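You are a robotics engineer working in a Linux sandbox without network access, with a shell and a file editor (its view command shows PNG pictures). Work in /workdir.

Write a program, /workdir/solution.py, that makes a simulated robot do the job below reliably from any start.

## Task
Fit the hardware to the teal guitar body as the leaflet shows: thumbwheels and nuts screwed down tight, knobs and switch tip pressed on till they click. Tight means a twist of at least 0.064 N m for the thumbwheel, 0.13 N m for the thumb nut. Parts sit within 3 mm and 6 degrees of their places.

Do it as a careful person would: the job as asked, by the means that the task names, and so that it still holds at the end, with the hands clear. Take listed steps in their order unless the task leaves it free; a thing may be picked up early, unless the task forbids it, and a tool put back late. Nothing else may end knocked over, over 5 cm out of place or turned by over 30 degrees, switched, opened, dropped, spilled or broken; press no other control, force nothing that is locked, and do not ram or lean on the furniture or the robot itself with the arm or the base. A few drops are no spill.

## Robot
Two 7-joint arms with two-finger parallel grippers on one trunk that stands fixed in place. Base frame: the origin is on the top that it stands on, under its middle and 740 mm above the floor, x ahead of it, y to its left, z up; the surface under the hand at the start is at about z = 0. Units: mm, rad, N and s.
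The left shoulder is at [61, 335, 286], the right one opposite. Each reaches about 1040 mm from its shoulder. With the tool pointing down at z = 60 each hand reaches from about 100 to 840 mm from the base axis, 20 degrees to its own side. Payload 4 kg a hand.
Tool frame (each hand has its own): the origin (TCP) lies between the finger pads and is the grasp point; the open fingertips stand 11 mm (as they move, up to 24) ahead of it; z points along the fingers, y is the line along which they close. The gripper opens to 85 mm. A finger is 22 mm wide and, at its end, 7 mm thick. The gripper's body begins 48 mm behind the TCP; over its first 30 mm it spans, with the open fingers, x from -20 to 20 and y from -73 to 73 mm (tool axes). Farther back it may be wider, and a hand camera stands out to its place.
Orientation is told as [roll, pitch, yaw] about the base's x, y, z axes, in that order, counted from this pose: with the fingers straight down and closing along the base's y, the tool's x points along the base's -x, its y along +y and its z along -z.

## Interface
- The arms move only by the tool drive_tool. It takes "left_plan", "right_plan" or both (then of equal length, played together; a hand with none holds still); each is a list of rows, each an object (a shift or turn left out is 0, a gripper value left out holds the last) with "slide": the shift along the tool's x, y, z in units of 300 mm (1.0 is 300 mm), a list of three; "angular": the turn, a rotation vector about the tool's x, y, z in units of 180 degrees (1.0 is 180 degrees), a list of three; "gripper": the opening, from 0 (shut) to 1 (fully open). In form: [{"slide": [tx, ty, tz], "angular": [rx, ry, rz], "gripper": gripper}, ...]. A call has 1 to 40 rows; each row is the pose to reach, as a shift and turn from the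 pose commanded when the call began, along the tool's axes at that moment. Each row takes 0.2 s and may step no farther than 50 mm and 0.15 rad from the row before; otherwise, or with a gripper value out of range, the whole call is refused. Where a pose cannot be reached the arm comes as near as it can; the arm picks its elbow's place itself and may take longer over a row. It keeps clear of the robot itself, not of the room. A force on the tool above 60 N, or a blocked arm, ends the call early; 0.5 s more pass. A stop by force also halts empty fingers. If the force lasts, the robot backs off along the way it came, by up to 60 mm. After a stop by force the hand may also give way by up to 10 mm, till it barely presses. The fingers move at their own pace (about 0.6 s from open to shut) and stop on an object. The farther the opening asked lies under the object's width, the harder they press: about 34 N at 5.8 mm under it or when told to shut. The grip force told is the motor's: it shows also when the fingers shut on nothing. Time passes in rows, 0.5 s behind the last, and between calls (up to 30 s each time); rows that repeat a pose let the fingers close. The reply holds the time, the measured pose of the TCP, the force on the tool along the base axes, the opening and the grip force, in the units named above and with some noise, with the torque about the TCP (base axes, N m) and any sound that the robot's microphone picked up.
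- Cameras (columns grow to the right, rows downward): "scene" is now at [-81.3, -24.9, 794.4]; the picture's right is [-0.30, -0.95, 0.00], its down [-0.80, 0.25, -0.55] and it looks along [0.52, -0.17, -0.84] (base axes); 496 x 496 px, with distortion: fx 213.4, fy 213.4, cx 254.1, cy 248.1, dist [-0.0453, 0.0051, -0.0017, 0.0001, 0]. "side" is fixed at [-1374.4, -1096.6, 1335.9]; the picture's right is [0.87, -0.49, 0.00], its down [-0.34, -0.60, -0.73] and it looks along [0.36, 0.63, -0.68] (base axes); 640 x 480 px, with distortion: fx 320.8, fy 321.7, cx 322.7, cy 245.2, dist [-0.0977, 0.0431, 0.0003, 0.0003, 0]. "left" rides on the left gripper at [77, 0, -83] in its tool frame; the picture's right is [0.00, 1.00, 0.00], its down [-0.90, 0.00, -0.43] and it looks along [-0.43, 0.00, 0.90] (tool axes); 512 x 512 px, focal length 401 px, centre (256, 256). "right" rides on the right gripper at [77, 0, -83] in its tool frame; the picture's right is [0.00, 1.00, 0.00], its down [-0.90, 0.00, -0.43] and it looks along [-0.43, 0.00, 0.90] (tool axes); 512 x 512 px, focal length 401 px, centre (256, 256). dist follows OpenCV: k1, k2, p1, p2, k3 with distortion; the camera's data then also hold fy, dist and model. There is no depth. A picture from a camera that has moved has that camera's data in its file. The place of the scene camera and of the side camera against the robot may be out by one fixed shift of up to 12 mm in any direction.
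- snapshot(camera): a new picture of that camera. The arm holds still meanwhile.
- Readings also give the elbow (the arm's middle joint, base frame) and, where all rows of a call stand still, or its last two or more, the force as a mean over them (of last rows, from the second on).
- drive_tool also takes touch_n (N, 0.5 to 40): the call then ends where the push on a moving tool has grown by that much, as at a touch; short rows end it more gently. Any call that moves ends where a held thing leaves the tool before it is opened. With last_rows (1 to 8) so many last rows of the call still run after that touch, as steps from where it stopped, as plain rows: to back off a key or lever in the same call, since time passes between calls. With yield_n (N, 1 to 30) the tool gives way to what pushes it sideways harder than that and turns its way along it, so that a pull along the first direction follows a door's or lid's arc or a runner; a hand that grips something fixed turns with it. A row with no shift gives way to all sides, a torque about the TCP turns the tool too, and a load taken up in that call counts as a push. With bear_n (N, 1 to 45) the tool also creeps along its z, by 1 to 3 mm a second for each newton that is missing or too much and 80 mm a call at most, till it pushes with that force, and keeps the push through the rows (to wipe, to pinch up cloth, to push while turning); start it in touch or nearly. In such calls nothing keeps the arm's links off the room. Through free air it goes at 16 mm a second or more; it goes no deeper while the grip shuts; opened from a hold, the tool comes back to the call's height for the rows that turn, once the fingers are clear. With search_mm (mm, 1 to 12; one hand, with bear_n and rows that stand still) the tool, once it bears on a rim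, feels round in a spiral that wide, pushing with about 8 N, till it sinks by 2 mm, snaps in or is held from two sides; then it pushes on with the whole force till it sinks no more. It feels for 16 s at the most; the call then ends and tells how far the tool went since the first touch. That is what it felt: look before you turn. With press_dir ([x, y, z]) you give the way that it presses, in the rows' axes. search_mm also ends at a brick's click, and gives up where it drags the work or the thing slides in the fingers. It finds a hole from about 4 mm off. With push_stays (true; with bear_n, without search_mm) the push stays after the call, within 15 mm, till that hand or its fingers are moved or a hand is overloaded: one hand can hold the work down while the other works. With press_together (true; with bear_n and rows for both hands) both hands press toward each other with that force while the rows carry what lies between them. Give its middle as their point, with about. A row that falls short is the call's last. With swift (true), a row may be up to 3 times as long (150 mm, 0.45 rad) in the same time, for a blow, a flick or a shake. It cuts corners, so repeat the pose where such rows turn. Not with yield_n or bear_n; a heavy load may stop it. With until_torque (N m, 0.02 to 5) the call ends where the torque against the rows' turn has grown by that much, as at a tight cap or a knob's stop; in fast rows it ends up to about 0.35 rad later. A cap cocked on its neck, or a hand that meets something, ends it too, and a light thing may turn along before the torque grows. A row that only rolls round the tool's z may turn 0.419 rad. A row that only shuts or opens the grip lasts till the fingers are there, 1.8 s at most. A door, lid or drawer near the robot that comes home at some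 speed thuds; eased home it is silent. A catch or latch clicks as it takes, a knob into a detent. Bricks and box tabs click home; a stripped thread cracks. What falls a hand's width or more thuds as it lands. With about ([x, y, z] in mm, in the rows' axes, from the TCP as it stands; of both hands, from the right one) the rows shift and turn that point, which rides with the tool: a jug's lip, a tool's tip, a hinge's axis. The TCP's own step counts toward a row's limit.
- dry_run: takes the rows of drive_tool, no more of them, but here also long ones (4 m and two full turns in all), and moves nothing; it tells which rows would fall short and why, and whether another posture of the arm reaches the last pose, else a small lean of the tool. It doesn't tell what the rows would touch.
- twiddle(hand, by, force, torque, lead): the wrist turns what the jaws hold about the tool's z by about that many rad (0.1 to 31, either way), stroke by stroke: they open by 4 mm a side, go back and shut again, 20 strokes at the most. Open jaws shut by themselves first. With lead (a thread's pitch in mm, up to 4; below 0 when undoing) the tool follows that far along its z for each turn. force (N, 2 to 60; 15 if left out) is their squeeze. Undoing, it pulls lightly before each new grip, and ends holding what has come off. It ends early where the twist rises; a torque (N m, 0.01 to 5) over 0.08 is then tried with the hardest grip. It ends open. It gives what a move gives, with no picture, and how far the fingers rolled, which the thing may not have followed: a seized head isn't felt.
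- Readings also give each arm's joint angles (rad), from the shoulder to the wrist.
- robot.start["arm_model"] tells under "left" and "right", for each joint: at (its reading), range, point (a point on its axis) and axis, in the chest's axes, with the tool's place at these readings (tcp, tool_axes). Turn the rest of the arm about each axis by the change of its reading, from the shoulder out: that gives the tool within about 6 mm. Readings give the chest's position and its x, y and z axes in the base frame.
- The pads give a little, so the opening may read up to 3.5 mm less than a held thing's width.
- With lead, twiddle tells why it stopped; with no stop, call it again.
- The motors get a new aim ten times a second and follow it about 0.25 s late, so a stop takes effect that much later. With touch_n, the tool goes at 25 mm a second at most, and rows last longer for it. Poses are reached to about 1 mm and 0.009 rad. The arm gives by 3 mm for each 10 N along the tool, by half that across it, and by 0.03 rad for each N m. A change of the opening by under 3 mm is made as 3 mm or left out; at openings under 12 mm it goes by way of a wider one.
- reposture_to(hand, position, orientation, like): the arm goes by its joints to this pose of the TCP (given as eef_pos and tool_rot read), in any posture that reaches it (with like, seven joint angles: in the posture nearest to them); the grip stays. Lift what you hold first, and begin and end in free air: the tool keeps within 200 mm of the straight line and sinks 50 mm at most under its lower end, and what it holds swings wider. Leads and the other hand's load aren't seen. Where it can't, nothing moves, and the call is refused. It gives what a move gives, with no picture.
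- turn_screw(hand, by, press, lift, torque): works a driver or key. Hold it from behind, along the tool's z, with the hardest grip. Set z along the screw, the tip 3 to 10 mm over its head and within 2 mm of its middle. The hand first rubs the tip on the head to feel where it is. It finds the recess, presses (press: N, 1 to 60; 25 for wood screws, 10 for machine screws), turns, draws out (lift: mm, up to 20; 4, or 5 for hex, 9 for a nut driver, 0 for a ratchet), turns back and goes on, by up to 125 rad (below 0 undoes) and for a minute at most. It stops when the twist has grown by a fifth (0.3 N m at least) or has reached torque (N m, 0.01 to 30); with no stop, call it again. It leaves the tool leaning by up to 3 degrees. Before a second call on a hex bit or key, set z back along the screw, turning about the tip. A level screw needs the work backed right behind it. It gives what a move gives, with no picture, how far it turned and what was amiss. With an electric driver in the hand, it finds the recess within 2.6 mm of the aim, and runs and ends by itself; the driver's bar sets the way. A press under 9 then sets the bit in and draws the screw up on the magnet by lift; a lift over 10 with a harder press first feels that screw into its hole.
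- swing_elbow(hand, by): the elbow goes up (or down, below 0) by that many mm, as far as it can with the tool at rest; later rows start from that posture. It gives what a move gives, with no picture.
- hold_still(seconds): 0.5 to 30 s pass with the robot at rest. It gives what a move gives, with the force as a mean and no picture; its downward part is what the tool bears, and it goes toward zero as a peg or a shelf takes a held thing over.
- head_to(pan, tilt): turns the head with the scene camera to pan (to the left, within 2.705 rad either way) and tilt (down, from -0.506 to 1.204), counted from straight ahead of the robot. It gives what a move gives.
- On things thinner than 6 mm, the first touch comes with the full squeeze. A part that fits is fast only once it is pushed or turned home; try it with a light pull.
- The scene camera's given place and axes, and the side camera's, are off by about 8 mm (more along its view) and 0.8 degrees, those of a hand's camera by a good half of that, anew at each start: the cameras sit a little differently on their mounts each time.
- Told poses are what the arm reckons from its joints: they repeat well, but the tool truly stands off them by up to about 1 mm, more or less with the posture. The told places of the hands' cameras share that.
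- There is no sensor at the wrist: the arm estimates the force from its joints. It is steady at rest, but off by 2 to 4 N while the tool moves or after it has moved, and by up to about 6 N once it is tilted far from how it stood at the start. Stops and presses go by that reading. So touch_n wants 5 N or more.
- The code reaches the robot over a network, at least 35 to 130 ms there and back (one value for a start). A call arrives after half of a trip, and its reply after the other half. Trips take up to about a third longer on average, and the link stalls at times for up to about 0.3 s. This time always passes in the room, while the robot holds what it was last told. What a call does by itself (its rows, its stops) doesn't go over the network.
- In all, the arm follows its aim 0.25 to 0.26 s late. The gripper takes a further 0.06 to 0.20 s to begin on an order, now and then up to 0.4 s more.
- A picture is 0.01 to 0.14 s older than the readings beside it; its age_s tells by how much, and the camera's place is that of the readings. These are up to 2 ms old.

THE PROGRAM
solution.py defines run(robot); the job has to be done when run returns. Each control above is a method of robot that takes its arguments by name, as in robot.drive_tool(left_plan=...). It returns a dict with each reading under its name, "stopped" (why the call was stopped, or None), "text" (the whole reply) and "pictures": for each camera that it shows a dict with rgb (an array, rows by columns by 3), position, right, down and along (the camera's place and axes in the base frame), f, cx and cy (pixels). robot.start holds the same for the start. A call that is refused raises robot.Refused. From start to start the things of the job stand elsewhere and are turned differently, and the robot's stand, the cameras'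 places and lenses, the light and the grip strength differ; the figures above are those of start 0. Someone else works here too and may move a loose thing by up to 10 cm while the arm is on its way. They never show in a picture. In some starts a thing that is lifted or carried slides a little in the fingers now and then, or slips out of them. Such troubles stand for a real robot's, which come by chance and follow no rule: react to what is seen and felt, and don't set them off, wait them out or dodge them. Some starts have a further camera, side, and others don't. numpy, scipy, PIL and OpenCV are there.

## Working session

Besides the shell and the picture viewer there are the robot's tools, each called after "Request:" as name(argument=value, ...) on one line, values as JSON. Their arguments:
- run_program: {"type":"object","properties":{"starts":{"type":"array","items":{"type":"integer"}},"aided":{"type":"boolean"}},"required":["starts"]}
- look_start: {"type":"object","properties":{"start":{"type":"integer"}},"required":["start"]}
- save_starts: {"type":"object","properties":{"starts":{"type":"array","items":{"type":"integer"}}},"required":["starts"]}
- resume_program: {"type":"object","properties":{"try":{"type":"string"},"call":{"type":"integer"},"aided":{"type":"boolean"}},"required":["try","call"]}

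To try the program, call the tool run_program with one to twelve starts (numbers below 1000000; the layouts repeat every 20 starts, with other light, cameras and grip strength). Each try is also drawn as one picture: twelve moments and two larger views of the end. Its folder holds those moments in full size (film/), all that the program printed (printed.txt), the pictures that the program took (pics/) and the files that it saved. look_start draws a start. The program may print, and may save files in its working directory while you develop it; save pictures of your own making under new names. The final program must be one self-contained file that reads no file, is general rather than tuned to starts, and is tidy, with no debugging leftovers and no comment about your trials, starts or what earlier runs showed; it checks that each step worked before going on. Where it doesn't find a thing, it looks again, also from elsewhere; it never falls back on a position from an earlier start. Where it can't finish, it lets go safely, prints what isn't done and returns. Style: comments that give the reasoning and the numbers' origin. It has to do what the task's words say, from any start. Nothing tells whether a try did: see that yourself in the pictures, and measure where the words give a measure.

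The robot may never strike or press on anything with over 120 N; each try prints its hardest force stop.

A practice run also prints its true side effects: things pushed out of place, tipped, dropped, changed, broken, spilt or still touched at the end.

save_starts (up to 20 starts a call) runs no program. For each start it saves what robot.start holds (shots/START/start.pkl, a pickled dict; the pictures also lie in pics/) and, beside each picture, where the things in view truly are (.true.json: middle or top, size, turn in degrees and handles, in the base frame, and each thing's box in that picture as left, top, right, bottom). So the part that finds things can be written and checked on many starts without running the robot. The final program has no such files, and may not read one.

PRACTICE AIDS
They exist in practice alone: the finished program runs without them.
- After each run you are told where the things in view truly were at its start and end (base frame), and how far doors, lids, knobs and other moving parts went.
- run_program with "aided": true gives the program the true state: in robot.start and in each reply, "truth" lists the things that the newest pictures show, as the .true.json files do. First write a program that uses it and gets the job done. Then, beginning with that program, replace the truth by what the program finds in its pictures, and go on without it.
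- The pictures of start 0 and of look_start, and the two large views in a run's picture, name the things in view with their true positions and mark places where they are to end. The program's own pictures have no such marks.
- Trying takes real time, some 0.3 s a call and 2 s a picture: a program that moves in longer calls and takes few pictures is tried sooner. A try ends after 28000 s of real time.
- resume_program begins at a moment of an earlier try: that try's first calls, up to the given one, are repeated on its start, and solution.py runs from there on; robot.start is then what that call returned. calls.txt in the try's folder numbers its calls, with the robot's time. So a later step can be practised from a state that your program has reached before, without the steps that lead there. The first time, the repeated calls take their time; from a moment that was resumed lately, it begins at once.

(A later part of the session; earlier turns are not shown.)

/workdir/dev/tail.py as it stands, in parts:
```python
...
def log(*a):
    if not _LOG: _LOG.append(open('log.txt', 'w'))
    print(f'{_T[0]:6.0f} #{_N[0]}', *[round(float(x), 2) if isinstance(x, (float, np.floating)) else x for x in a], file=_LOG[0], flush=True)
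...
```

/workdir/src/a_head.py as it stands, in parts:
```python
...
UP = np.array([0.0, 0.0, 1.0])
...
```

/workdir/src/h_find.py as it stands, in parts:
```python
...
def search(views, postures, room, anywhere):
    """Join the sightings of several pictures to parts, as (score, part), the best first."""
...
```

```bash
cd /workdir; awk '/--- pickup ring/{f=1} f' runs/019_start50/log.txt | cut -c1-200 | head -60; echo; awk '/--- pickguard/{f=1} f' runs/019_start51/log.txt | cut -c1-200 | head -45
```

```text
  1865 #108 --- pickup ring [0. 0. 0.]
  1865 #108 move pickup ring right cost 1.93 w 10.2 lean 0.0 from [ 362.56 -550.53    6.  ] to [ 298.06 -136.95   46.46]
  1878 #110 loose pickup ring at [ 362.55 -550.49    6.07] off [-0.    0.05  0.07] 0.0 match 0.96 paint 1.0
  1882 #110 down 0.33 [0.17 0.25 0.33] lift 0.7
  1885 #110 shut 9.9 of 10.2 moved [-0.03  0.15  0.43] lift 1.0
  1889 #110        drive_tool {} -> stopped in row 9 (right hand): the held thing left the tool; the commanded pose is now the measured one | stopped in row 9 (right hand): the held thing left the too
  1891 #110 TROUBLE the right arm was stopped on its way: stopped in row 9 (right hand): the held thing left the tool; the commanded pose is now the measured one
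  1908 #112 seek pickup ring [(0.25, 116.0, -240.0, 5.0), (0.18, 116.0, -470.0, 5.0), (0.18, 116.0, -481.0, 5.0)]
  1933 #116 seek pickup ring [(0.28, 321.0, -624.0, 3.0), (0.27, 226.0, -624.0, 3.0), (0.26, 227.0, -662.0, 5.0)]
  1963 #120 seek pickup ring [(0.3, 231.0, -622.0, 6.0), (0.29, 321.0, -624.0, 2.0), (0.28, 225.0, -624.0, 1.0)]
  1990 #124 seek pickup ring [(0.28, 320.0, -623.0, -1.0), (0.28, 224.0, -624.0, -1.0), (0.27, 230.0, -622.0, 5.0)]
  2025 #128 seek pickup ring [(0.28, 320.0, -623.0, -3.0), (0.28, 226.0, -622.0, 3.0), (0.27, 230.0, -622.0, 4.0)]
  2048 #131        swing_elbow {'hand': 'left', 'by': 300} -> None | left hand out of reach, approached as far as the arm can: row 1
  2056 #132 seek pickup ring [(0.28, 319.0, -623.0, -3.0), (0.27, 229.0, -622.0, 4.0), (0.26, 225.0, -623.0, 1.0)]
  2056 #132 --- pickup ring [0. 0. 0.]
  2056 #132 move pickup ring right cost 3.11 w 10.2 lean -0.15 from [ 286.01 -417.41    6.  ] to [ 298.06 -136.95   46.46]
  2080 #134 loose pickup ring at [ 286.35 -417.51    6.32] off [ 0.33 -0.1   0.32] 0.01 match 0.81 paint 1.0
  2084 #134 down -0.19 [ 0.33 -0.07 -0.19] lift 2.1
  2087 #134 shut 9.9 of 10.2 moved [ 0.23 -0.07 -0.29] lift 1.9
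  2102 #136 held pickup ring [ 0.1  -0.04  0.07] [ 0.3  -0.11 -0.2 ] [0.73] | [-0.02 -0.04 -0.01] [ 0.46 -0.75 -0.17] [0.73] |
  2102 #136 body off [ 0.16 -0.58 -0.43] -0.04 match [0.82 0.7 ] points 920
  2106 #136 above [0.3  0.37 3.86] 0.26 depth wanted 1.5
  2108 #136        drive_tool {'touch_n': 7} -> stopped in row 5 (right hand): the force on the tool changed by as much as was asked; the commanded pose now lies on the row's line, as far along as the
  2110 #136 lowered [ 0.5   0.17 -0.84] 0.33 depth 0.72 force [ 0.9 -0.3  1.8] lift -0.3
  2116 #136        drive_tool {'bear_n': 10, 'press_dir': [0.14752354009392746, 2.7356122979809795e-08, 0.9890585448385522], 'search_mm': 4} -> stopped in row 5 (right hand): it sank and bears again, 
  2117 #136 searched [ -4.1   -0.73 -10.34] depth 10.83 force [ 0.1 -1.   1.7]
  2117 #136 eased depth 10.83 lift -0.4
  2129 #138 body off [0.27 0.33 0.31] -0.12 match [0.58 0.59] points 869
  2129 #138       wider [ 0.56 -0.28 -1.49] [-0.25 -7.13  2.73] [0.63 0.54] [0.85 0.77]
  2129 #138 seat pickup ring off [ 0.63 -3.55  5.44] angle 7.1 match [0.85 0.77]
  2129 #138 --- pickup ring [0. 0. 0.]
  2142 #140 body off [-0.14  0.06 -0.1 ] 0.13 match [0.66 0.68] points 1001
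  2142 #140       wider [ 0.16 -4.79 -1.64] [ 0.33 -7.12  0.21] [0.5  0.51] [0.87 0.82]
  2142 #140 seat pickup ring off [ 0.61 -3.59  5.29] angle 7.1 match [0.87 0.82]
  2148 #140        drive_tool {'touch_n': 7} -> stopped in row 3 (right hand): the force on the tool changed by as much as was asked; the commanded pose now lies on the row's line, as far along as the
  2154 #140 pressed home [0.37 0.04 7.03] False
  2165 #142 body off [0.09 0.02 0.09] -0.05 match [0.67 0.67] points 988
  2165 #142       wider [ 0.08 -4.12 -0.56] [ 0.05 -7.47  0.69] [0.52 0.52] [0.87 0.81]
  2165 #142 seat pickup ring off [ 0.62 -3.57  5.61] angle 7.5 match [0.87 0.81]
  2165 #142 --- pickup ring [0. 0. 0.]
  2176 #144 body off [-0.37  0.01 -0.21] 0.06 match [0.67 0.68] points 1002
  2176 #144       wider [-0.11 -6.11  1.94] [ 0.   -0.    0.15] [0.5 0.5] [0.58 0.63]
  2176 #144       wider [ 0.19  1.58 -2.96] [ 0.38 -7.03  0.53] [0.58 0.63] [0.88 0.83]
  2176 #144 seat pickup ring off [ 0.56 -3.59  5.26] angle 7.0 match [0.88 0.83]
  2182 #144        drive_tool {'touch_n': 7} -> stopped in row 3 (right hand): the force on the tool changed by as much as was asked; the commanded pose now lies on the row's line, as far along as the
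  2187 #144 pressed home [0.46 0.27 7.02] False
  2199 #146 body off [0.35 0.14 0.1 ] -0.05 match [0.68 0.68] points 989
  2199 #146       wider [ 0.06 -4.39 -0.87] [ 0.19 -7.36  0.25] [0.51 0.51] [0.87 0.81]
  2199 #146 seat pickup ring off [ 1.08 -3.35  5.57] angle 7.4 match [0.87 0.81]
  2199 #146 --- pickup ring [0. 0. 0.]
  2236 #153 seek pickup ring [(0.63, 295.0, -140.0, 51.0), (0.47, 297.0, -135.0, 51.0), (0.19, 113.0, -226.0, 5.0)]
  2236 #153 found pickup ring [ 294.55 -139.55   50.22] 1.57   0.63
  2236 #153 TROUBLE no hand had room to take a pickup ring
  2241 #153 --- pickup ring [0. 0. 0.]
  2276 #160 seek pickup ring [(0.68, 295.0, -139.0, 52.0), (0.0, 299.0, -234.0, 50.0)]
  2294 #163        swing_elbow {'hand': 'right', 'by': 300} -> None | right hand out of reach, approached as far as the arm can: row 1
  2302 #164 seek pickup ring [(0.65, 295.0, -139.0, 52.0), (0.23, 97.0, -45.0, 4.0), (0.22, 488.0, 109.0, 5.0)]
  2328 #168 seek pickup ring [(0.63, 295.0, -139.0, 52.0), (0.29, 107.0, -479.0, 5.0), (0.25, 97.0, -44.0, 4.0)]
  2354 #172 seek pickup ring [(0.62, 295.0, -139.0, 52.0), (0.29, 414.0, -658.0, 5.0), (0.29, 404.0, -658.0, 5.0)]
  2386 #176 seek pickup ring [(0.62, 295.0, -139.0, 52.0), (0.29, 414.0, -658.0, 5.0), (0.29, 404.0, -658.0, 5.0)]

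  2139 #139 --- pickguard [ 82. -72.   6.]
  2139 #139 move pickguard right cost 2.98 w 42.8 lean 0.0 from [ 390.88 -416.25   15.5 ] to [ 277.2  -118.77   51.34]
  2152 #141 loose pickguard at [ 390.8  -415.74   15.13] off [-0.09  0.51 -0.37] -0.0 match 0.96 paint 1.0
  2157 #141 down 0.32 [-0.54 -0.03  0.32] lift -0.5
  2160 #141 shut 42.8 of 42.8 moved [-0.54 -0.03  0.52] lift -0.4
  2162 #141        drive_tool {} -> stopped in row 1 (right hand): the held thing left the tool; the commanded pose is now the measured one | stopped in row 1 (right hand): the held thing left the too
  2163 #141 TROUBLE the right arm was stopped on its way: stopped in row 1 (right hand): the held thing left the tool; the commanded pose is now the measured one
  2179 #143 seek pickguard [(0.98, 389.0, -415.0, 16.0), (0.8, 388.0, -415.0, 5.0), (0.52, 388.0, -415.0, 3.0)]
  2179 #143 found pickguard [ 389.31 -415.32   15.5 ] -1.06   0.98
  2179 #143 --- pickguard [ 82. -72.   6.]
  2179 #143 move pickguard right cost 3.46 w 42.8 lean -0.15 from [ 389.31 -415.32   15.5 ] to [ 277.2  -118.77   51.34]
  2204 #145 loose pickguard at [ 388.75 -415.49   14.79] off [-0.56 -0.17 -0.71] 0.01 match 0.91 paint 1.0
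  2208 #145 down 0.47 [ 0.   -0.07  0.47] lift 1.3
  2212 #145 shut 42.4 of 42.8 moved [ 0.   -0.07  0.57] lift 1.3
  2224 #147 held pickguard [0.15 0.73 0.59] [-0.21 -0.05 -0.09] [0.93] | [0.13 0.74 0.65] [-0.33 -0.07 -0.08] [0.93] |
  2224 #147 body off [ 1.   -0.38  0.49] 0.37 match [0.77 0.57] points 1044
  2228 #147 above [-0.28 -0.35  2.95] 0.35 depth wanted 6.3
  2230 #147        drive_tool {'touch_n': 7} -> stopped in row 7 (right hand): the force on the tool changed by as much as was asked; the commanded pose now lies on the row's line, as far along as the
  2232 #147 lowered [-0.28  0.25 -1.35] 0.35 depth 1.44 force [-0.5  2.6  1.9] lift 0.9
  2238 #147        drive_tool {'bear_n': 10, 'press_dir': [0.14850907784770556, 7.746146866014332e-09, 0.9889110444306018], 'search_mm': 4} -> stopped in row 5 (right hand): it sank and bears again, o
  2239 #147 searched [-0.28  2.65 -7.55] depth 7.23 force [0.8 2.6 0.8]
  2239 #147 eased depth 7.23 lift -0.2
  2254 #149 body off [-0.62  0.25 -0.14] -0.15 match [0.74 0.61] points 1358
  2254 #149       wider [0.68 0.39 3.6 ] [-4.15 14.52 -0.31] [0.63 0.62] [0.85 0.93]
  2254 #149 seat pickguard off [0.82 0.63 3.19] angle 15.2 match [0.85 0.93]
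  2254 #149 --- pickguard [ 82. -72.   6.]
  2292 #156 seek pickguard [(0.91, 278.0, -120.0, 54.0), (0.88, 278.0, -120.0, 50.0), (0.54, 277.0, -119.0, 48.0)]
  2292 #156 found pickguard [ 277.86 -119.7    53.96] -1.53   0.91
  2292 #156 TROUBLE no hand had room to take a pickguard
  2298 #156 --- pickguard [ 82. -72.   6.]
  2321 #158 body off [-0.31 -0.74  0.98] -0.16 match [0.63 0.36] points 417
  2321 #158       wider [ 0.4  -0.53  1.69] [-4.03 14.26  0.06] [0.7 0.6] [0.89 0.9 ]
  2321 #158 seat pickguard off [0.88 0.99 3.24] angle 15.0 match [0.89 0.9 ]
  2321 #158 --- pickguard [ 82. -72.   6.]
  2369 #165 seek pickguard [(0.75, 279.0, -119.0, 56.0), (0.5, 277.0, -112.0, 48.0), (0.45, 273.0, -126.0, 49.0)]
  2412 #169 seek pickguard [(0.75, 278.0, -120.0, 55.0), (0.49, 277.0, -111.0, 50.0), (0.49, 277.0, -111.0, 50.0)]
  2438 #173 seek pickguard [(0.74, 278.0, -120.0, 54.0), (0.5, 278.0, -128.0, 50.0), (0.5, 277.0, -111.0, 50.0)]
  2466 #177 seek pickguard [(0.76, 278.0, -120.0, 54.0), (0.54, 278.0, -124.0, 51.0), (0.5, 277.0, -111.0, 51.0)]
  2501 #181 seek pickguard [(0.76, 278.0, -120.0, 54.0), (0.73, 278.0, -120.0, 53.0), (0.53, 278.0, -121.0, 57.0)]
  2530 #185 seek pickguard [(0.76, 278.0, -120.0, 54.0), (0.76, 278.0, -120.0, 54.0), (0.55, 278.0, -120.0, 58.0)]
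  2530 #185 found pickguard [ 277.42 -110.83   48.17] 1.6  inverted 0.5
  2530 #185 TROUBLE no hand had room to take a pickguard
  2542 #185 --- pickguard [ 82. -72.   6.]
  2542 #185 move pickguard left cost 2.65 w 47 lean 0.0 from [ 277.42 -110.83   48.17] to [ 277.42 -110.83   49.67]
  2554 #187 loose pickguard at [ 278.35 -110.94   50.42] off [ 0.93 -0.12  2.24] 0.04 match 0.38 paint 1.0
```

```bash
cd /workdir; for s in 42 44 47 49 51 52 54 57 58 59; do echo == $s; awk '/--- pickup ring/{f=1} /--- pickguard/{f=0} f' runs/019_start$s/log.txt | grep -E "move|held|above|lowered|searched|seat|TROUBLE|touch_n|shut" | sed -e 's/  */ /g' -e 's/\[ /[/g' -e 's/the force on the tool changed.*//' | cut -c1-150 | head -8; done; grep -h "bear_n" runs/019_start48/log.txt runs/019_start50/log.txt runs/019_start51/log.txt | grep search | cut -c130-500
```

```text
== 42
 1848 #112 move pickup ring right cost 2.59 w 10.2 lean -0.15 from [597.17 -275.9 4. ] to [346.56 11.71 45.52]
 1874 #114 shut 10.1 of 10.2 moved [-0.34 0.53 0.71] lift 0.2
 1892 #116 held pickup ring [-0.55 -0.29 -1.93] [1.3 -0.12 0.05] [0.67] | [-0.72 -0.36 -2.48] [1.85 -2.03 0.25] [0.7] |
 1896 #116 above [-0.41 0.58 3.4 ] 0.06 depth wanted 1.5
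 1898 #116 lowered [0.39 0.18 -4.2 ] 0.17 depth 4.19 force [0.2 0.1 1.2] lift 1.2
 1909 #118 seat pickup ring off [-0.32 -0.58 -0.4 ] angle 0.6 match [0.93 0.89]
 1909 #118 move pickup ring left cost 2.97 w 10.2 lean 0.0 from [190.35 -336.25 6. ] to [347.97 -85.26 45.59]
 1945 #120 shut 10.1 of 10.2 moved [-0.05 -0.22 -0.51] lift -0.5
== 44
 1882 #113 move pickup ring right cost 1.8 w 10.2 lean 0.0 from [628.95 -420.04 4. ] to [347.66 -87.56 46.55]
 1902 #115 shut 9.9 of 10.2 moved [0.18 -0.32 0.32] lift 0.1
 1916 #117 held pickup ring [-0.17 0.03 -0.78] [0.08 -0.17 -0.34] [0.81] | [-0.21 0.07 -1.08] [-0.19 -1.45 -0.42] [0.82] |
 1921 #117 above [-0.25 0.35 3.58] 0.12 depth wanted 1.5
 1922 #117 lowered [0.35 -0.25 -4.22] 0.14 depth 4.3 force [-1.5 -0.1 0.2] lift 0.3
 1935 #119 seat pickup ring off [-0.16 0.03 -0.44] angle 0.1 match [0.96 0.88]
 1935 #119 move pickup ring right cost 2.63 w 48 lean -0.3 from [249.08 -410.05 6. ] to [348.52 -184.65 46.92]
 1955 #121 shut 47.9 of 48 moved [0.19 -0.13 0.16] lift 0.9
== 47
 1845 #115 move pickup ring right cost 1.92 w 10.2 lean 0.0 from [390.86 -659.77 6. ] to [348.7 -387.43 45.74]
 1865 #117 shut 9.9 of 10.2 moved [0.45 -0.01 -0.21] lift 1.1
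 1880 #119 held pickup ring [-0.07 0.16 -0.05] [-0.22 -0.15 0.13] [0.82] | [-0.1 0.18 -0.07] [-0.24 -0.66 0.09] [0.83] |
 1884 #119 above [-0.08 0.44 3.28] 0.18 depth wanted 1.5
 1886 #119 lowered [-0.28 -0.56 -3.72] 0.18 depth 3.6 force [1.7 -1.6 3.1] lift 0.8
 1897 #121 seat pickup ring off [0.08 -0.18 -0.06] angle 0.6 match [0.94 0.88]
 1897 #121 move pickup ring right cost 1.48 w 48 lean 0.0 from [250.76 -771.15 6. ] to [348.52 -484.62 45.58]
 1920 #123 shut 48.0 of 48 moved [0.24 -0.21 0.08] lift 1.4
== 49
 1988 #113 move pickup ring right cost 2.18 w 10.2 lean 0.0 from [518.64 -474.56 4. ] to [349.07 11.93 46.55]
 2021 #115 shut 9.9 of 10.2 moved [0.07 0.37 -0.08] lift -0.5
 2034 #117 held pickup ring [-0.21 0.16 -1.41] [0.99 0.25 0.19] [0.97] | [-0.21 0.16 -1.24] [0.85 0.8 0.11] [0.98] |
 2039 #117 above [0.32 -0.06 3.51] 0.26 depth wanted 1.5
 2040 #117 lowered [0.22 -0.26 -3.39] 0.26 depth 3.51 force [0.3 1.7 -0.3] lift -0.2
 2052 #119 seat pickup ring off [-0.07 -0.53 -0.3 ] angle 0.2 match [0.96 0.94]
 2052 #119 move pickup ring right cost 1.89 w 48 lean 0.0 from [378.47 -344.05 6. ] to [349.75 -84.87 46.55]
 2073 #121 shut 48.1 of 48 moved [0.23 -0.05 -0.37] lift 0.2
== 51
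 2008 #127 move pickup ring right cost 1.81 w 10.2 lean 0.0 from [570.64 -423.72 4. ] to [349.59 -37.06 45.8 ]
 2028 #129 shut 10.0 of 10.2 moved [0.08 -0.03 -0.27] lift 2.9
 2043 #131 held pickup ring [0.06 0.04 0.05] [0.16 -0.24 0.04] [0.87] | [-0.13 0.09 -0.2 ] [-0.02 -2.02 -0.05] [0.89] |
 2047 #131 above [-0.29 -0. 3.6 ] 0.26 depth wanted 1.5
 2049 #131 lowered [0.31 -0.1 -4.1 ] 0.26 depth 4.22 force [-1.2 2.3 2. ] lift -0.3
 2060 #133 seat pickup ring off [0.05 0.63 -0.77] angle 0.3 match [0.95 0.89]
 2060 #133 move pickup ring right cost 1.87 w 48 lean 0.0 from [406.93 -303.16 6. ] to [349.28 -133.83 45.93]
 2082 #135 shut 48.0 of 48 moved [-0.43 0.61 0.16] lift 0.9
== 52
 1774 #109 move pickup ring right cost 2.01 w 10.2 lean 0.0 from [578.37 -583.02 4. ] to [298.57 -238.15 46.02]
 1795 #111 shut 10.0 of 10.2 moved [-0.03 -0.14 0.16] lift 2.8
 1799 #111 drive_tool {} -> stopped in row 10 (right hand): the held thing left the tool; the commanded pose is now the measured one | heard: thud / s
 1800 #111 TROUBLE the right arm was stopped on its way: stopped in row 10 (right hand): the held thing left the tool; the commanded pose is now the m
 1813 #113 move pickup ring right cost 2.53 w 10.2 lean 0.0 from [633.67 -665.76 4. ] to [298.57 -238.15 46.02]
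 1838 #115 shut 10.0 of 10.2 moved [-0.08 -0.11 0.19] lift 3.7
 1857 #117 held pickup ring [0.14 0.48 0.13] [-0.02 0.02 0.04] [0.97] | [0.14 0.49 0.15] [0. 0.09 0.04] [0.97] |
 1861 #117 above [0.04 0.1 3.59] 0.33 depth wanted 1.5
== 54
 1920 #109 move pickup ring right cost 1.96 w 10.2 lean 0.0 from [305.12 -682.36 6. ] to [298.79 -237.72 45.76]
 1942 #111 shut 10.0 of 10.2 moved [0.28 -0.2 0.01] lift 3.3
 1955 #113 held pickup ring [0.1 0.01 0.07] [0.39 -0.16 -0.08] [0.74] | [0.04 0.05 0.04] [0.36 -0.93 -0.16] [0.75] |
 1960 #113 above [0.02 -0.24 3.62] 0.44 depth wanted 1.5
 1961 #113 lowered [0.62 -0.14 -3.88] 0.49 depth 3.76 force [2.9 -0.1 3.4] lift 1.7
 1974 #115 seat pickup ring off [-0.06 -0.24 -0.93] angle 0.2 match [0.95 0.86]
 1974 #115 move pickup ring right cost 1.95 w 48 lean -0.15 from [278.84 -522.43 6. ] to [299.7 -334.58 45.97]
 1998 #117 shut 48.0 of 48 moved [0.46 0.45 0.01] lift 3.4
== 57
 1834 #109 move pickup ring left cost 2.15 w 10.2 lean 0.0 from [224.4 -227.15 6. ] to [348.15 112.87 46.02]
 1867 #111 shut 10.1 of 10.2 moved [0.31 -0.15 0.15] lift 3.5
 1870 #111 drive_tool {} -> stopped in row 9 (left hand): the held thing left the tool; the commanded pose is now the measured one | stopped in row 9 
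 1872 #111 TROUBLE the left arm was stopped on its way: stopped in row 9 (left hand): the held thing left the tool; the commanded pose is now the meas
 1899 #113 move pickup ring left cost 2.11 w 10.2 lean 0.0 from [270.29 -124.98 6. ] to [348.15 112.87 46.02]
 1933 #115 shut 10.1 of 10.2 moved [0.71 0.13 -0.08] lift 1.7
 1944 #117 held pickup ring [-0.04 -0.08 -0.03] [0.14 -0.27 0.11] [0.87] | [-0.13 -0.05 -0.16] [0.07 -1.51 0.01] [0.89] |
 1948 #117 above [0.57 0.13 2.98] 0.35 depth wanted 1.5
== 58
 1771 #111 move pickup ring right cost 1.92 w 10.2 lean 0.0 from [546.51 -572.44 4. ] to [348.27 -87.46 46.19]
 1794 #113 shut 10.4 of 10.2 moved [0.26 0.1 -0.37] lift 0.0
 1811 #115 held pickup ring [-0.01 0.15 -0. ] [-0.93 -0.22 0.45] [0.91] | [-0.16 0.14 -0.19] [-0.82 -1.59 0.5 ] [0.92] |
 1815 #115 above [-0.23 0.38 3.36] 0.27 depth wanted 1.5
 1816 #115 drive_tool {'touch_n': 7} -> stopped in row 5 (right hand): 
 1817 #115 lowered [0.57 0.68 0.76] 0.24 depth -0.76 force [-0.2 0.3 0.8] lift 0.5
 1822 #115 drive_tool {'bear_n': 10, 'press_dir': [-0.0038877068166225754, 7.437457172472178e-07, 0.9999924428390219], 'search_mm': 4} -> stopped in r
 1825 #115 searched [-2.03 -0.52 -4.24] depth 3.95 force [-1. -0.1 1. ]
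== 59
 1858 #109 move pickup ring right cost 2.19 w 10.2 lean 0.0 from [523.31 -409.18 4. ] to [298.99 61.97 45.29]
 1888 #111 shut 10.4 of 10.2 moved [-0.08 -0.14 0.1 ] lift 0.7
 1905 #113 held pickup ring [-0.1 0.63 -0.07] [-0.31 -0.24 -0.02] [0.94] | [-0.14 0.61 -0.1 ] [-0.3 -0.74 0.03] [0.94] |
 1910 #113 above [-0.03 -0.18 3.04] 0.63 depth wanted 1.5
 1911 #113 lowered [0.17 -0.08 -3.66] 0.54 depth 3.95 force [1.1 2. 0.9] lift 1.6
 1924 #115 seat pickup ring off [-0.06 -0.28 -0.38] angle 0.0 match [0.94 0.89]
 1924 #115 move pickup ring right cost 2.16 w 48 lean 0.0 from [592.3 -260.89 4. ] to [298.71 -35. 46.19]
 1949 #117 shut 47.9 of 48 moved [0.04 0.08 -0.18] lift -1.0
earch_mm': 4} -> stopped in row 5 (right hand): it sank and bears again, or is held from two sides; the commanded pose is now the measured one | the right tool went since the first touch: [-9.4, -0.7, -9.7] / stopped in row 5 (right hand): it sank and bears again, or is held from two sides; the commanded pose is now the measured one
search_mm': 4} -> None | the right tool went since the first touch: [4.3, -0.7, -2.1]
arch_mm': 4} -> None | the right tool went since the first touch: [0.7, 1.2, -0.1]
ch_mm': 4} -> None | the right tool went since the first touch: [-2.6, -1.4, -0.4]
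rch_mm': 4} -> stopped in row 5 (right hand): it sank and bears again, or is held from two sides; the commanded pose is now the measured one | the right tool went since the first touch: [-4.7, -1.2, -8.7] / stopped in row 5 (right hand): it sank and bears again, or is held from two sides; the commanded pose is now the measured one
arch_mm': 4} -> stopped in row 5 (left hand): it sank and bears again, or is held from two sides; the commanded pose is now the measured one | the left tool went since the first touch: [-0.4, 1.1, 0.0] / stopped in row 5 (left hand): it sank and bears again, or is held from two sides; the commanded pose is now the measured one
ch_mm': 4} -> None | the left tool went since the first touch: [0.7, -0.2, 0.1]
'search_mm': 4} -> None | the right tool went since the first touch: [-1.1, 1.5, -0.6]
ch_mm': 4} -> stopped in row 5 (right hand): it sank and bears again, or is held from two sides; the commanded pose is now the measured one | the right tool went since the first touch: [-0.2, 2.4, -6.2] / stopped in row 5 (right hand): it sank and bears again, or is held from two sides; the commanded pose is now the measured one
```

```bash
cd /workdir; cat dev/t_f.py; cat dev/t_v.py; python dev/t_f.py 019_start51 146 147 148 149
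```

```text
"""t_f.py run n n ...: the logged fits that end at these pictures."""
import sys; sys.path.insert(0,'/workdir/dev')
from rv import *
R=Run(sys.argv[1]); ims=[]
for last in sys.argv[2:]:
    f=[f for f in R.fits if f[0][-1]==int(last)][-1]; pose=Pose(f[1],f[2]); k=KINDS[f[3]]
    for n in f[0]:
        v=R[n]; h=int(np.clip(1.5*401*(k.radius+4)/np.linalg.norm(v.camera.p-pose.p),50,200))
        ims.append(cv2.resize(crop(v,pose.apply(UP*k.height/2),h,max(2,200//h),[k.edges.moved(pose)],.7),(400,400)))
w=min(4,len(ims)); ims+=[ims[0]*0]*(-len(ims)%w)
cv2.imwrite('/workdir/dev/v/m.png',np.vstack([np.hstack(ims[k:k+w]) for k in range(0,len(ims),w)]))
import sys; sys.path.insert(0,'/workdir/dev')
from rv import *
R=Run(sys.argv[1]); ns=[int(a) for a in sys.argv[2:]]
ims=[]
for n in ns:
    v=R[n]; im=(255*(v.rgb[...,::-1]/255)**.75).astype(np.uint8).copy(); cv2.putText(im,f'#{n} {v.meta["arm"]} {v.tool.p.round()}',(3,14),0,0.5,(0,255,255),1); ims.append(im)
w=min(4,len(ims)); ims+=[ims[0]*0]*(-len(ims)%w)
im=np.vstack([np.hstack(ims[k:k+w]) for k in range(0,len(ims),w)])
if w==4: im=cv2.resize(im,None,fx=.8,fy=.8,interpolation=cv2.INTER_AREA)
cv2.imwrite('/workdir/dev/v/m.png',im)Traceback (most recent call last):
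  File "/workdir/dev/t_f.py", line 6, in <module>
    f=[f for f in R.fits if f[0][-1]==int(last)][-1]; pose=Pose(f[1],f[2]); k=KINDS[f[3]]
      ~~~~~~~~~~~~~~~~~~~~~~~~~~~~~~~~~~~~~~~~~~^^^^
IndexError: list index out of range
```

```bash
cd /workdir; python dev/t_f.py 019_start51 147 149 158; cp dev/v/m.png dev/v/a.png; python dev/t_v.py 019_start51 146 147 148 149 157 158
```

```text
(no output)
```

View /workdir/dev/v/m.png

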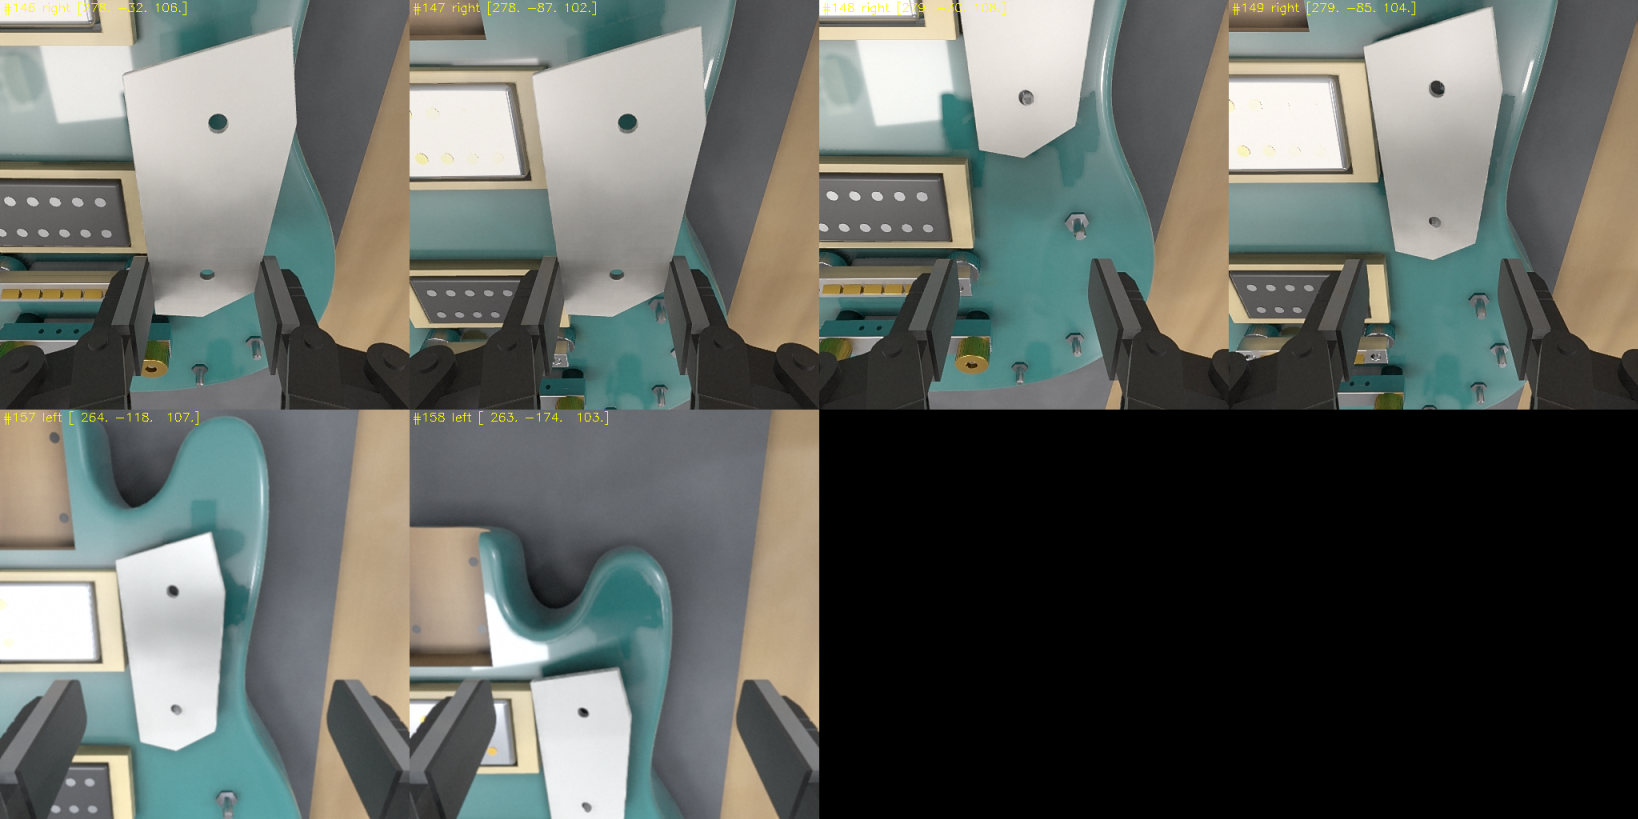

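View /workdir/dev/v/a.png

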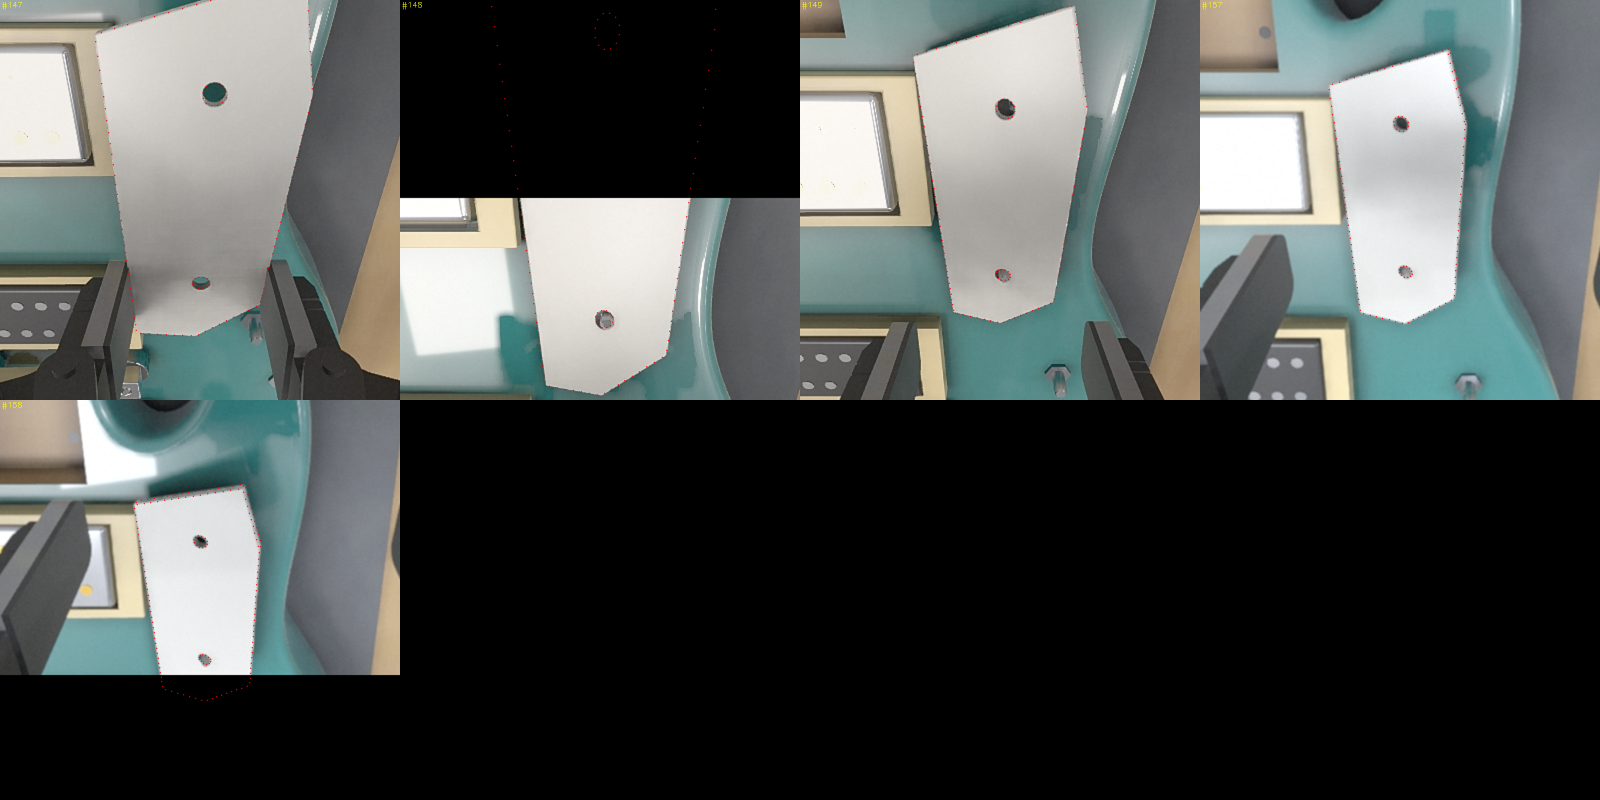

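```bash
cd /workdir; cat > dev/stat2.py <<'E'
import sys,re,glob,collections,numpy as np
S=collections.defaultdict(list)
for f in sorted(sum([glob.glob('/workdir/runs/%s_*/log.txt'%r) for r in sys.argv[1:]],[])):
    kind=None; cur=None
    for l in open(f):
        if 'GAVE UP' in l: break
        m=re.search(r'--- ([a-z ]+) \[',l)
        if m: kind=m.group(1)
        if ' move ' in l: mv=re.search(r'w (\S+) lean (\S+)',l).groups()
        if ' body off' in l: bo=l.split('body off')[1].split('points')[0]
        if ' held ' in l: he=l.split(kind)[-1].split('|')[0]
        if ' above ' in l: cur=dict(s=f.split('/')[3][9:],n=l.split()[1],mv=mv,bo=bo,he=he,search=None,seat=None); S[kind].append(cur)
        if cur is None: continue
        if ' lowered ' in l: cur['low']=float(re.search(r'depth (\S+)',l).group(1)); cur['at']=np.array(re.search(r'\[(.*?)\]',l).group(1).split(),float)
        if ' searched ' in l: cur['search']=np.array(re.search(r'\[(.*?)\]',l).group(1).split(),float)
        if ' seat ' in l and 'off' in l and cur['seat'] is None: cur['seat']=l.split('off')[1].split('match')[0]
for k,v in S.items():
    print(k,len(v),'searched',sum(c['search'] is not None for c in v))
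    for c in v:
        if c['search'] is not None: print(re.sub(r'\[ ','[',re.sub(' +',' ','   %s %s %s low %.1f at %s -> %s seat%s body%s'%(c['s'],c['n'],c['mv'],c['low'],c['at'][:2],c['search'],c['seat'],c['bo']))))
E
python dev/stat2.py 019; grep -h -c TROUBLE runs/019*/log.txt | tr '\n' ' '; for s in 42 44 47 49 52 54 57 58 59; do grep -E "TROUBLE|mistaken|no view|by way|dry run|pressed home|wider|regained" runs/019_start$s/log.txt | cut -c1-170 | sed "s/^/$s /"; done
```

```text
2 1 0 24 1 24 8 1 0 1 0 0 42   2104 #132 TROUBLE the switch ring cannot be brought to its seat in this grip
42   2108 #132 TROUBLE the switch ring cannot be brought to its seat in this grip
44   1812 #105 TROUBLE the right arm was stopped: stopped in row 3 (right hand): the held thing left the tool; the commanded pose is now the measured one
44   2543 #177 pressed home [-0.17 -0.97 -0.47] True
49   1498 #89 TROUBLE the right arm was stopped on its way: stopped in row 11 (right hand): the held thing left the tool; the commanded pose is now the measured one
52   1800 #111 TROUBLE the right arm was stopped on its way: stopped in row 10 (right hand): the held thing left the tool; the commanded pose is now the measured one
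54   2393 #152       wider [ 2.55 -1.85  3.85] [-3.7  -4.45 -0.05] [0.63 0.73] [0.82 0.69]
57    927 #61    by way of [335.8 374.6  64. ] True True
57   1715 #99       wider [1.54 0.03 0.26] [ 3.41 -0.13 -0.21] [0.66 0.7 ] [0.91 0.78]
57   1872 #111 TROUBLE the left arm was stopped on its way: stopped in row 9 (left hand): the held thing left the tool; the commanded pose is now the measured one
58   1870 #119    by way of [348.71 -87.59 132.35] False False
58   1870 #119    by way of [348.71 -87.59 132.35] False False
58   1870 #119    by way of [402.21 -53.53 127.69] False False
58   1870 #119    by way of [ 402.21 -225.69  127.69] False False
58   1870 #119    by way of [348.71 -87.59 132.35] False False
58   1870 #119    by way of [348.71 -87.59 132.35] False False
58   1870 #119    by way of [ 402.29 -143.53  127.69] False False
58   2213 #153 pressed home [1.52 0.48 0.75] True
59   2190 #138    by way of [ 350.31 -768.06  330.  ] True False
59   2190 #138    by way of [ 313.91 -854.14  330.  ] True False
59   2190 #138    by way of [297.54  62.47 130.14] True True
59   2389 #155    by way of [ 350.31 -768.06  330.  ] True False
59   2389 #155    by way of [ 313.91 -854.14  330.  ] True False
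59   2389 #155    by way of [299.03  61.95 130.11] True True
59   2538 #169 pressed home [ 0.22  0.41 -0.98] TrueTraceback (most recent call last):
  File "/workdir/dev/stat2.py", line 12, in <module>
    if ' above ' in l: cur=dict(s=f.split('/')[3][9:],n=l.split()[1],mv=mv,bo=bo,he=he,search=None,seat=None); S[kind].append(cur)
                                                                        ^^
NameError: name 'mv' is not defined. Did you mean: 'm'?
```

```bash
cd /workdir; sed -i "s/if ' above ' in l: cur/if ' above [' in l: cur/" dev/stat2.py; python dev/stat2.py 019; python dev/stat2.py 016
```

```text
thumbwheel 24 searched 1
 58 #49 ('19.16', '-0.15') low 2.3 at [-0.15 0.22] -> [-0.95 1.02 -14.28] seat [0.06 -0.13 4.71] angle 0.0 body [0.02 0.19 0.09] 0.02 match [0.73 0.75] 
bridge 12 searched 2
 54 #57 ('14.0', '-0.15') low 8.2 at [0.36 0.1 ] -> [0.06 0.5 -9.42] seat [-0.17 -0.86 -0.35] angle 0.4 body [1.01 0.08 -0.57] -0.03 match [0.74 0.75] 
 59 #57 ('14.0', '-0.6') low 0.8 at [0.03 -0.1 ] -> [-3.07 0.2 -10.77] seat [-0.57 -0.68 0.03] angle 0.0 body [-0.07 -0.03 0.01] -0.02 match [0.63 0.65] 
spacer 24 searched 2
 49 #63 ('16.14', '0.15') low 4.2 at [-0.07 0. ] -> [0.23 -1.3 -32.95] seat [-0.42 -0.26 -0.54] angle 0.0 body [0.13 -0.02 0.16] -0.03 match [0.74 0.74] 
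 57 #69 ('16.14', '-0.15') low 28.6 at [-0.02 -0.57] -> [-0.72 0.83 -28.87] seat [-0.95 -0.45 -1.07] angle 0.0 body [-0.74 0.57 -0.88] 0.12 match [0.72 0.74] 
tailpiece 12 searched 0
thumb nut 24 searched 1
 47 #97 ('19.16', '-0.3') low 0.5 at [0.45 -0.05] -> [0.75 0.55 -4.01] seat [0.11 -0.44 5.91] angle 0.0 body [0.57 0.18 0.15] 0.07 match [0.75 0.64] 
bridge pickup 12 searched 2
 47 #107 ('70', '0.0') low 10.6 at [-0.36 0.12] -> [-0.26 -0.38 -10.83] seat [-0.24 0.28 0.8 ] angle 1.3 body [0. 0.01 -0.01] -0.04 match [0.8 0.76] 
 51 #119 ('70', '-0.3') low 10.8 at [-0.2 0.22] -> [0.7 -0.08 -10.79] seat [0.03 0.14 0.03] angle 1.1 body [-0.09 -0.36 0.61] -0.11 match [0.75 0.7 ] 
neck pickup 12 searched 1
 57 #107 ('38', '0.0') low 10.2 at [-0.46 0.17] -> [0.54 0.57 -11.6 ] seat [-0.25 -0.12 -0.46] angle 1.4 body [-0.77 -0.28 -0.21] -0.43 match [0.82 0.73] 
pickup ring 25 searched 8
 42 #122 ('10.2', '0.0') low 0.1 at [0.28 -0.4 ] -> [-1.22 0.7 -3.57] seat [0.87 0.63 -0.12] angle 0.3 body [-0.54 0.23 0.99] -0.01 match [0.87 0.78] 
 48 #117 ('10.2', '0.0') low 1.4 at [0. 0.82] -> [-8.7 0.02 -10.94] seat [-0.87 -4.96 4.99] angle 6.9 body [0.14 -0.32 0.36] -0.1 match [0.81 0.73] 
 48 #161 ('10.2', '0.0') low -6.5 at [0.71 -0.2 ] -> [4.41 -0.4 3.29] seatNone body [-0.03 -0.29 0.42] -0.14 match [0.74 0.73] 
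 48 #168 ('10.2', '0.0') low -6.4 at [-0.1 0.14] -> [1.1 1.54 6.21] seatNone body [0.01 -0.23 0.13] 0.1 match [0.74 0.69] 
 48 #173 ('10.2', '-0.15') low -7.0 at [1.43 -0.11] -> [-1.57 -0.51 7.02] seatNone body [-0.16 0.11 -0.07] 0.01 match [0.69 0.48] 
 50 #136 ('10.2', '-0.15') low 0.7 at [0.5 0.17] -> [-4.1 -0.73 -10.34] seat [0.63 -3.55 5.44] angle 7.1 body [0.16 -0.58 -0.43] -0.04 match [0.82 0.7 ] 
 51 #137 ('48', '0.0') low 0.8 at [0.44 0.3 ] -> [-1.16 1.8 -11.32] seat [1.3 0.95 -0.01] angle 0.1 body [0.39 -0.16 -0.24] 0.08 match [0.84 0.64] 
 58 #115 ('10.2', '0.0') low -0.8 at [0.57 0.68] -> [-2.03 -0.52 -4.24] seat [1.11 -0.8 -0.96] angle 0.2 body [0.38 -0.21 1.29] -0.11 match [0.8 0.74] 
pickguard 10 searched 3
 42 #128 ('42.8', '0.0') low 6.3 at [0.1 0.67] -> [1.4 1.77 -7.02] seat [-0.4 0.69 0.14] angle 0.2 body [0.65 -0.29 -0.74] 0.04 match [0.71 0.85] 
 51 #147 ('42.8', '-0.15') low 1.4 at [-0.28 0.25] -> [-0.28 2.65 -7.55] seat [0.82 0.63 3.19] angle 15.2 body [1. -0.38 0.49] 0.37 match [0.77 0.57] 
 59 #125 ('42.8', '0.0') low 6.1 at [0.36 -0.19] -> [-0.24 3.01 -7.54] seat [-0.97 0.12 0.3 ] angle 1.0 body [0.13 -0.17 0.25] -0.14 match [0.87 0.83] 
switch ring 9 searched 0
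switch tip 9 searched 0
tone knob 18 searched 3
 52 #158 ('25.22', '0.0') low 0.7 at [0.15 -0.61] -> [0.95 -0.41 -9.63] seat [0.56 -0.06 0.74] angle 0.0 body [0.16 -0.54 0.39] 0.11 match [0.54 0.69] 
 54 #154 ('25.22', '0.0') low 7.6 at [0.65 -1.26] -> [0.45 -1.16 -8.67] seat [0.14 0.27 -1.04] angle 0.0 body [-0.12 0.74 -0.31] -0.07 match [0.56 0.68] 
 57 #161 ('25.22', '-0.15') low 8.2 at [0.72 0.33] -> [0.42 0.73 -8.18] seat [-0.76 0.28 -0.92] angle 0.0 body [0.16 -0.22 0.04] -0.12 match [0.72 0.81] 
volume knob 18 searched 2
 57 #169 ('25.22', '0.0') low 0.6 at [-0.3 -0.62] -> [-1.3 -1.92 -10.01] seat [0.33 -0.15 -1.29] angle 0.0 body [-0.13 0.04 0.77] -0.16 match [0.78 0.43] 
 57 #177 ('25.22', '-0.15') low 2.8 at [0.35 -0.45] -> [0.05 -1.05 -10.16] seat [-0.17 -0.31 -0.9 ] angle 0.0 body [-0.05 0.07 -0.26] 0.09 match [0.65 0.7 ] 
thumbwheel 24 searched 4
 21 #47 ('19.16', '0.15') low 0.8 at [0.43 0.52] -> [1.13 0.22 -14.9 ] seat [0.33 0.13 5.21] angle 0.0 body [-0.11 -0.2 -0.26] 0.07 match [0.79 0.56] 
 22 #47 ('19.16', '-0.45') low 1.9 at [0.27 -0.35] -> [-0.13 0.15 -14.48] seat [0.1 0.21 5.14] angle 0.0 body [0.19 -0.03 0.09] 0.0 match [0.68 0.73] 
 27 #42 ('19.16', '0.15') low 10.0 at [0.15 -1.34] -> [-0.25 -1.04 -11.04] seat [0.24 0.02 5.51] angle 0.0 body [0.11 -0.12 -0.13] -0.06 match [0.67 0.73] 
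 37 #37 ('19.16', '0.0') low 2.1 at [0.32 -0.35] -> [-0.58 0.35 -14.65] seat [-0.68 -0.66 2.91] angle 0.0 body [-0.16 0.07 -0.29] 0.06 match [0.68 0.8 ] 
bridge 9 searched 1
 34 #61 ('14.0', '-0.15') low 8.7 at [0.04 0.18] -> [-1.46 1.48 -10.36] seat [-0.48 -1.08 -0.72] angle 0.1 body [-0.33 1.67 -1.04] 0.11 match [0.69 0.69] 
spacer 18 searched 3
 21 #63 ('16.14', '0.0') low 26.9 at [0.08 0.2 ] -> [-0.32 -1.2 -26.86] seat [0.33 0.48 0.48] angle 0.0 body [0.57 0.3 0.21] -0.02 match [0.77 0.69] 
 30 #69 ('16.14', '0.0') low 2.4 at [-0.11 -0.29] -> [-0.61 -1.99 -30.16] seat [-0.19 -1.04 -1.27] angle 0.0 body [0.21 0.59 0.45] 0.13 match [0.7 0.44] 
 32 #63 ('16.14', '0.0') low 28.7 at [-0.39 -0.11] -> [0.21 0.69 -28.52] seat [-0.06 0.92 -0.48] angle 0.0 body [-0.19 0.35 -0.58] 0.01 match [0.59 0.7 ] 
tailpiece 9 searched 1
 27 #92 ('18.0', '-0.45') low -1.8 at [0.15 0.26] -> [-2.45 0.26 -20.74] seat [-0.11 -1.37 -0.7 ] angle 0.1 body [4.36 0.06 -3.82] 0.26 match [0.67 0.67] 
thumb nut 18 searched 1
 27 #100 ('19.16', '0.0') low 2.2 at [0.7 -1.09] -> [0.7 -0.79 -3.54] seat [0.11 -0.06 5.53] angle 0.0 body [-0.37 0.18 -0.52] -0.04 match [0.62 0.72] 
bridge pickup 9 searched 1
 37 #102 ('70', '-0.45') low 10.7 at [0.21 0.21] -> [-0.89 1.21 -11.45] seat [-0.41 -0.76 0.14] angle 0.0 body [0.19 0.49 0.46] 0.11 match [0.65 0.74] 
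neck pickup 9 searched 2
 29 #114 ('38', '0.0') low 1.6 at [-0.49 0.26] -> [-1.49 0.26 -13.11] seat [-0.18 -0.42 -0.18] angle 0.8 body [0.52 -0.69 -0.4 ] 0.01 match [0.86 0.79] 
 37 #108 ('38', '0.0') low 10.8 at [-0.44 0.17] -> [-0.44 -0.13 -12.5 ] seat [-0.34 0.56 0.01] angle 1.1 body [-0.26 0.18 -0.09] -0.03 match [0.87 0.76] 
pickup ring 8 searched 4
 21 #149 ('10.2', '0.0') low 0.8 at [0.34 0.9 ] -> [-1.26 -1.9 -4.54] seat [-0.05 -0.49 0.9 ] angle 0.0 body [0.38 0.03 0.09] -0.11 match [0.86 0.73] 
 27 #151 ('48', '0.0') low 0.5 at [0.09 -0.28] -> [-0.21 -0.38 -10.82] seat [0.4 -0.4 0.02] angle 0.0 body [-0.18 0.33 -0.14] 0.04 match [0.83 0.63] 
 37 #114 ('10.2', '0.0') low 0.5 at [0.25 0.07] -> [-2.15 1.77 -4.03] seat [0.89 1.29 -0.54] angle 0.6 body [0.51 -0.12 -0.12] -0.0 match [0.79 0.64] 
 37 #120 ('48', '0.0') low -0.0 at [0.41 0.33] -> [-1.49 -0.47 -10.19] seat [-0.3 1.24 -0.65] angle 0.1 body [-0.27 0.02 0.38] 0.01 match [0.85 0.62] 
pickguard 1 searched 0
switch ring 1 searched 0
```

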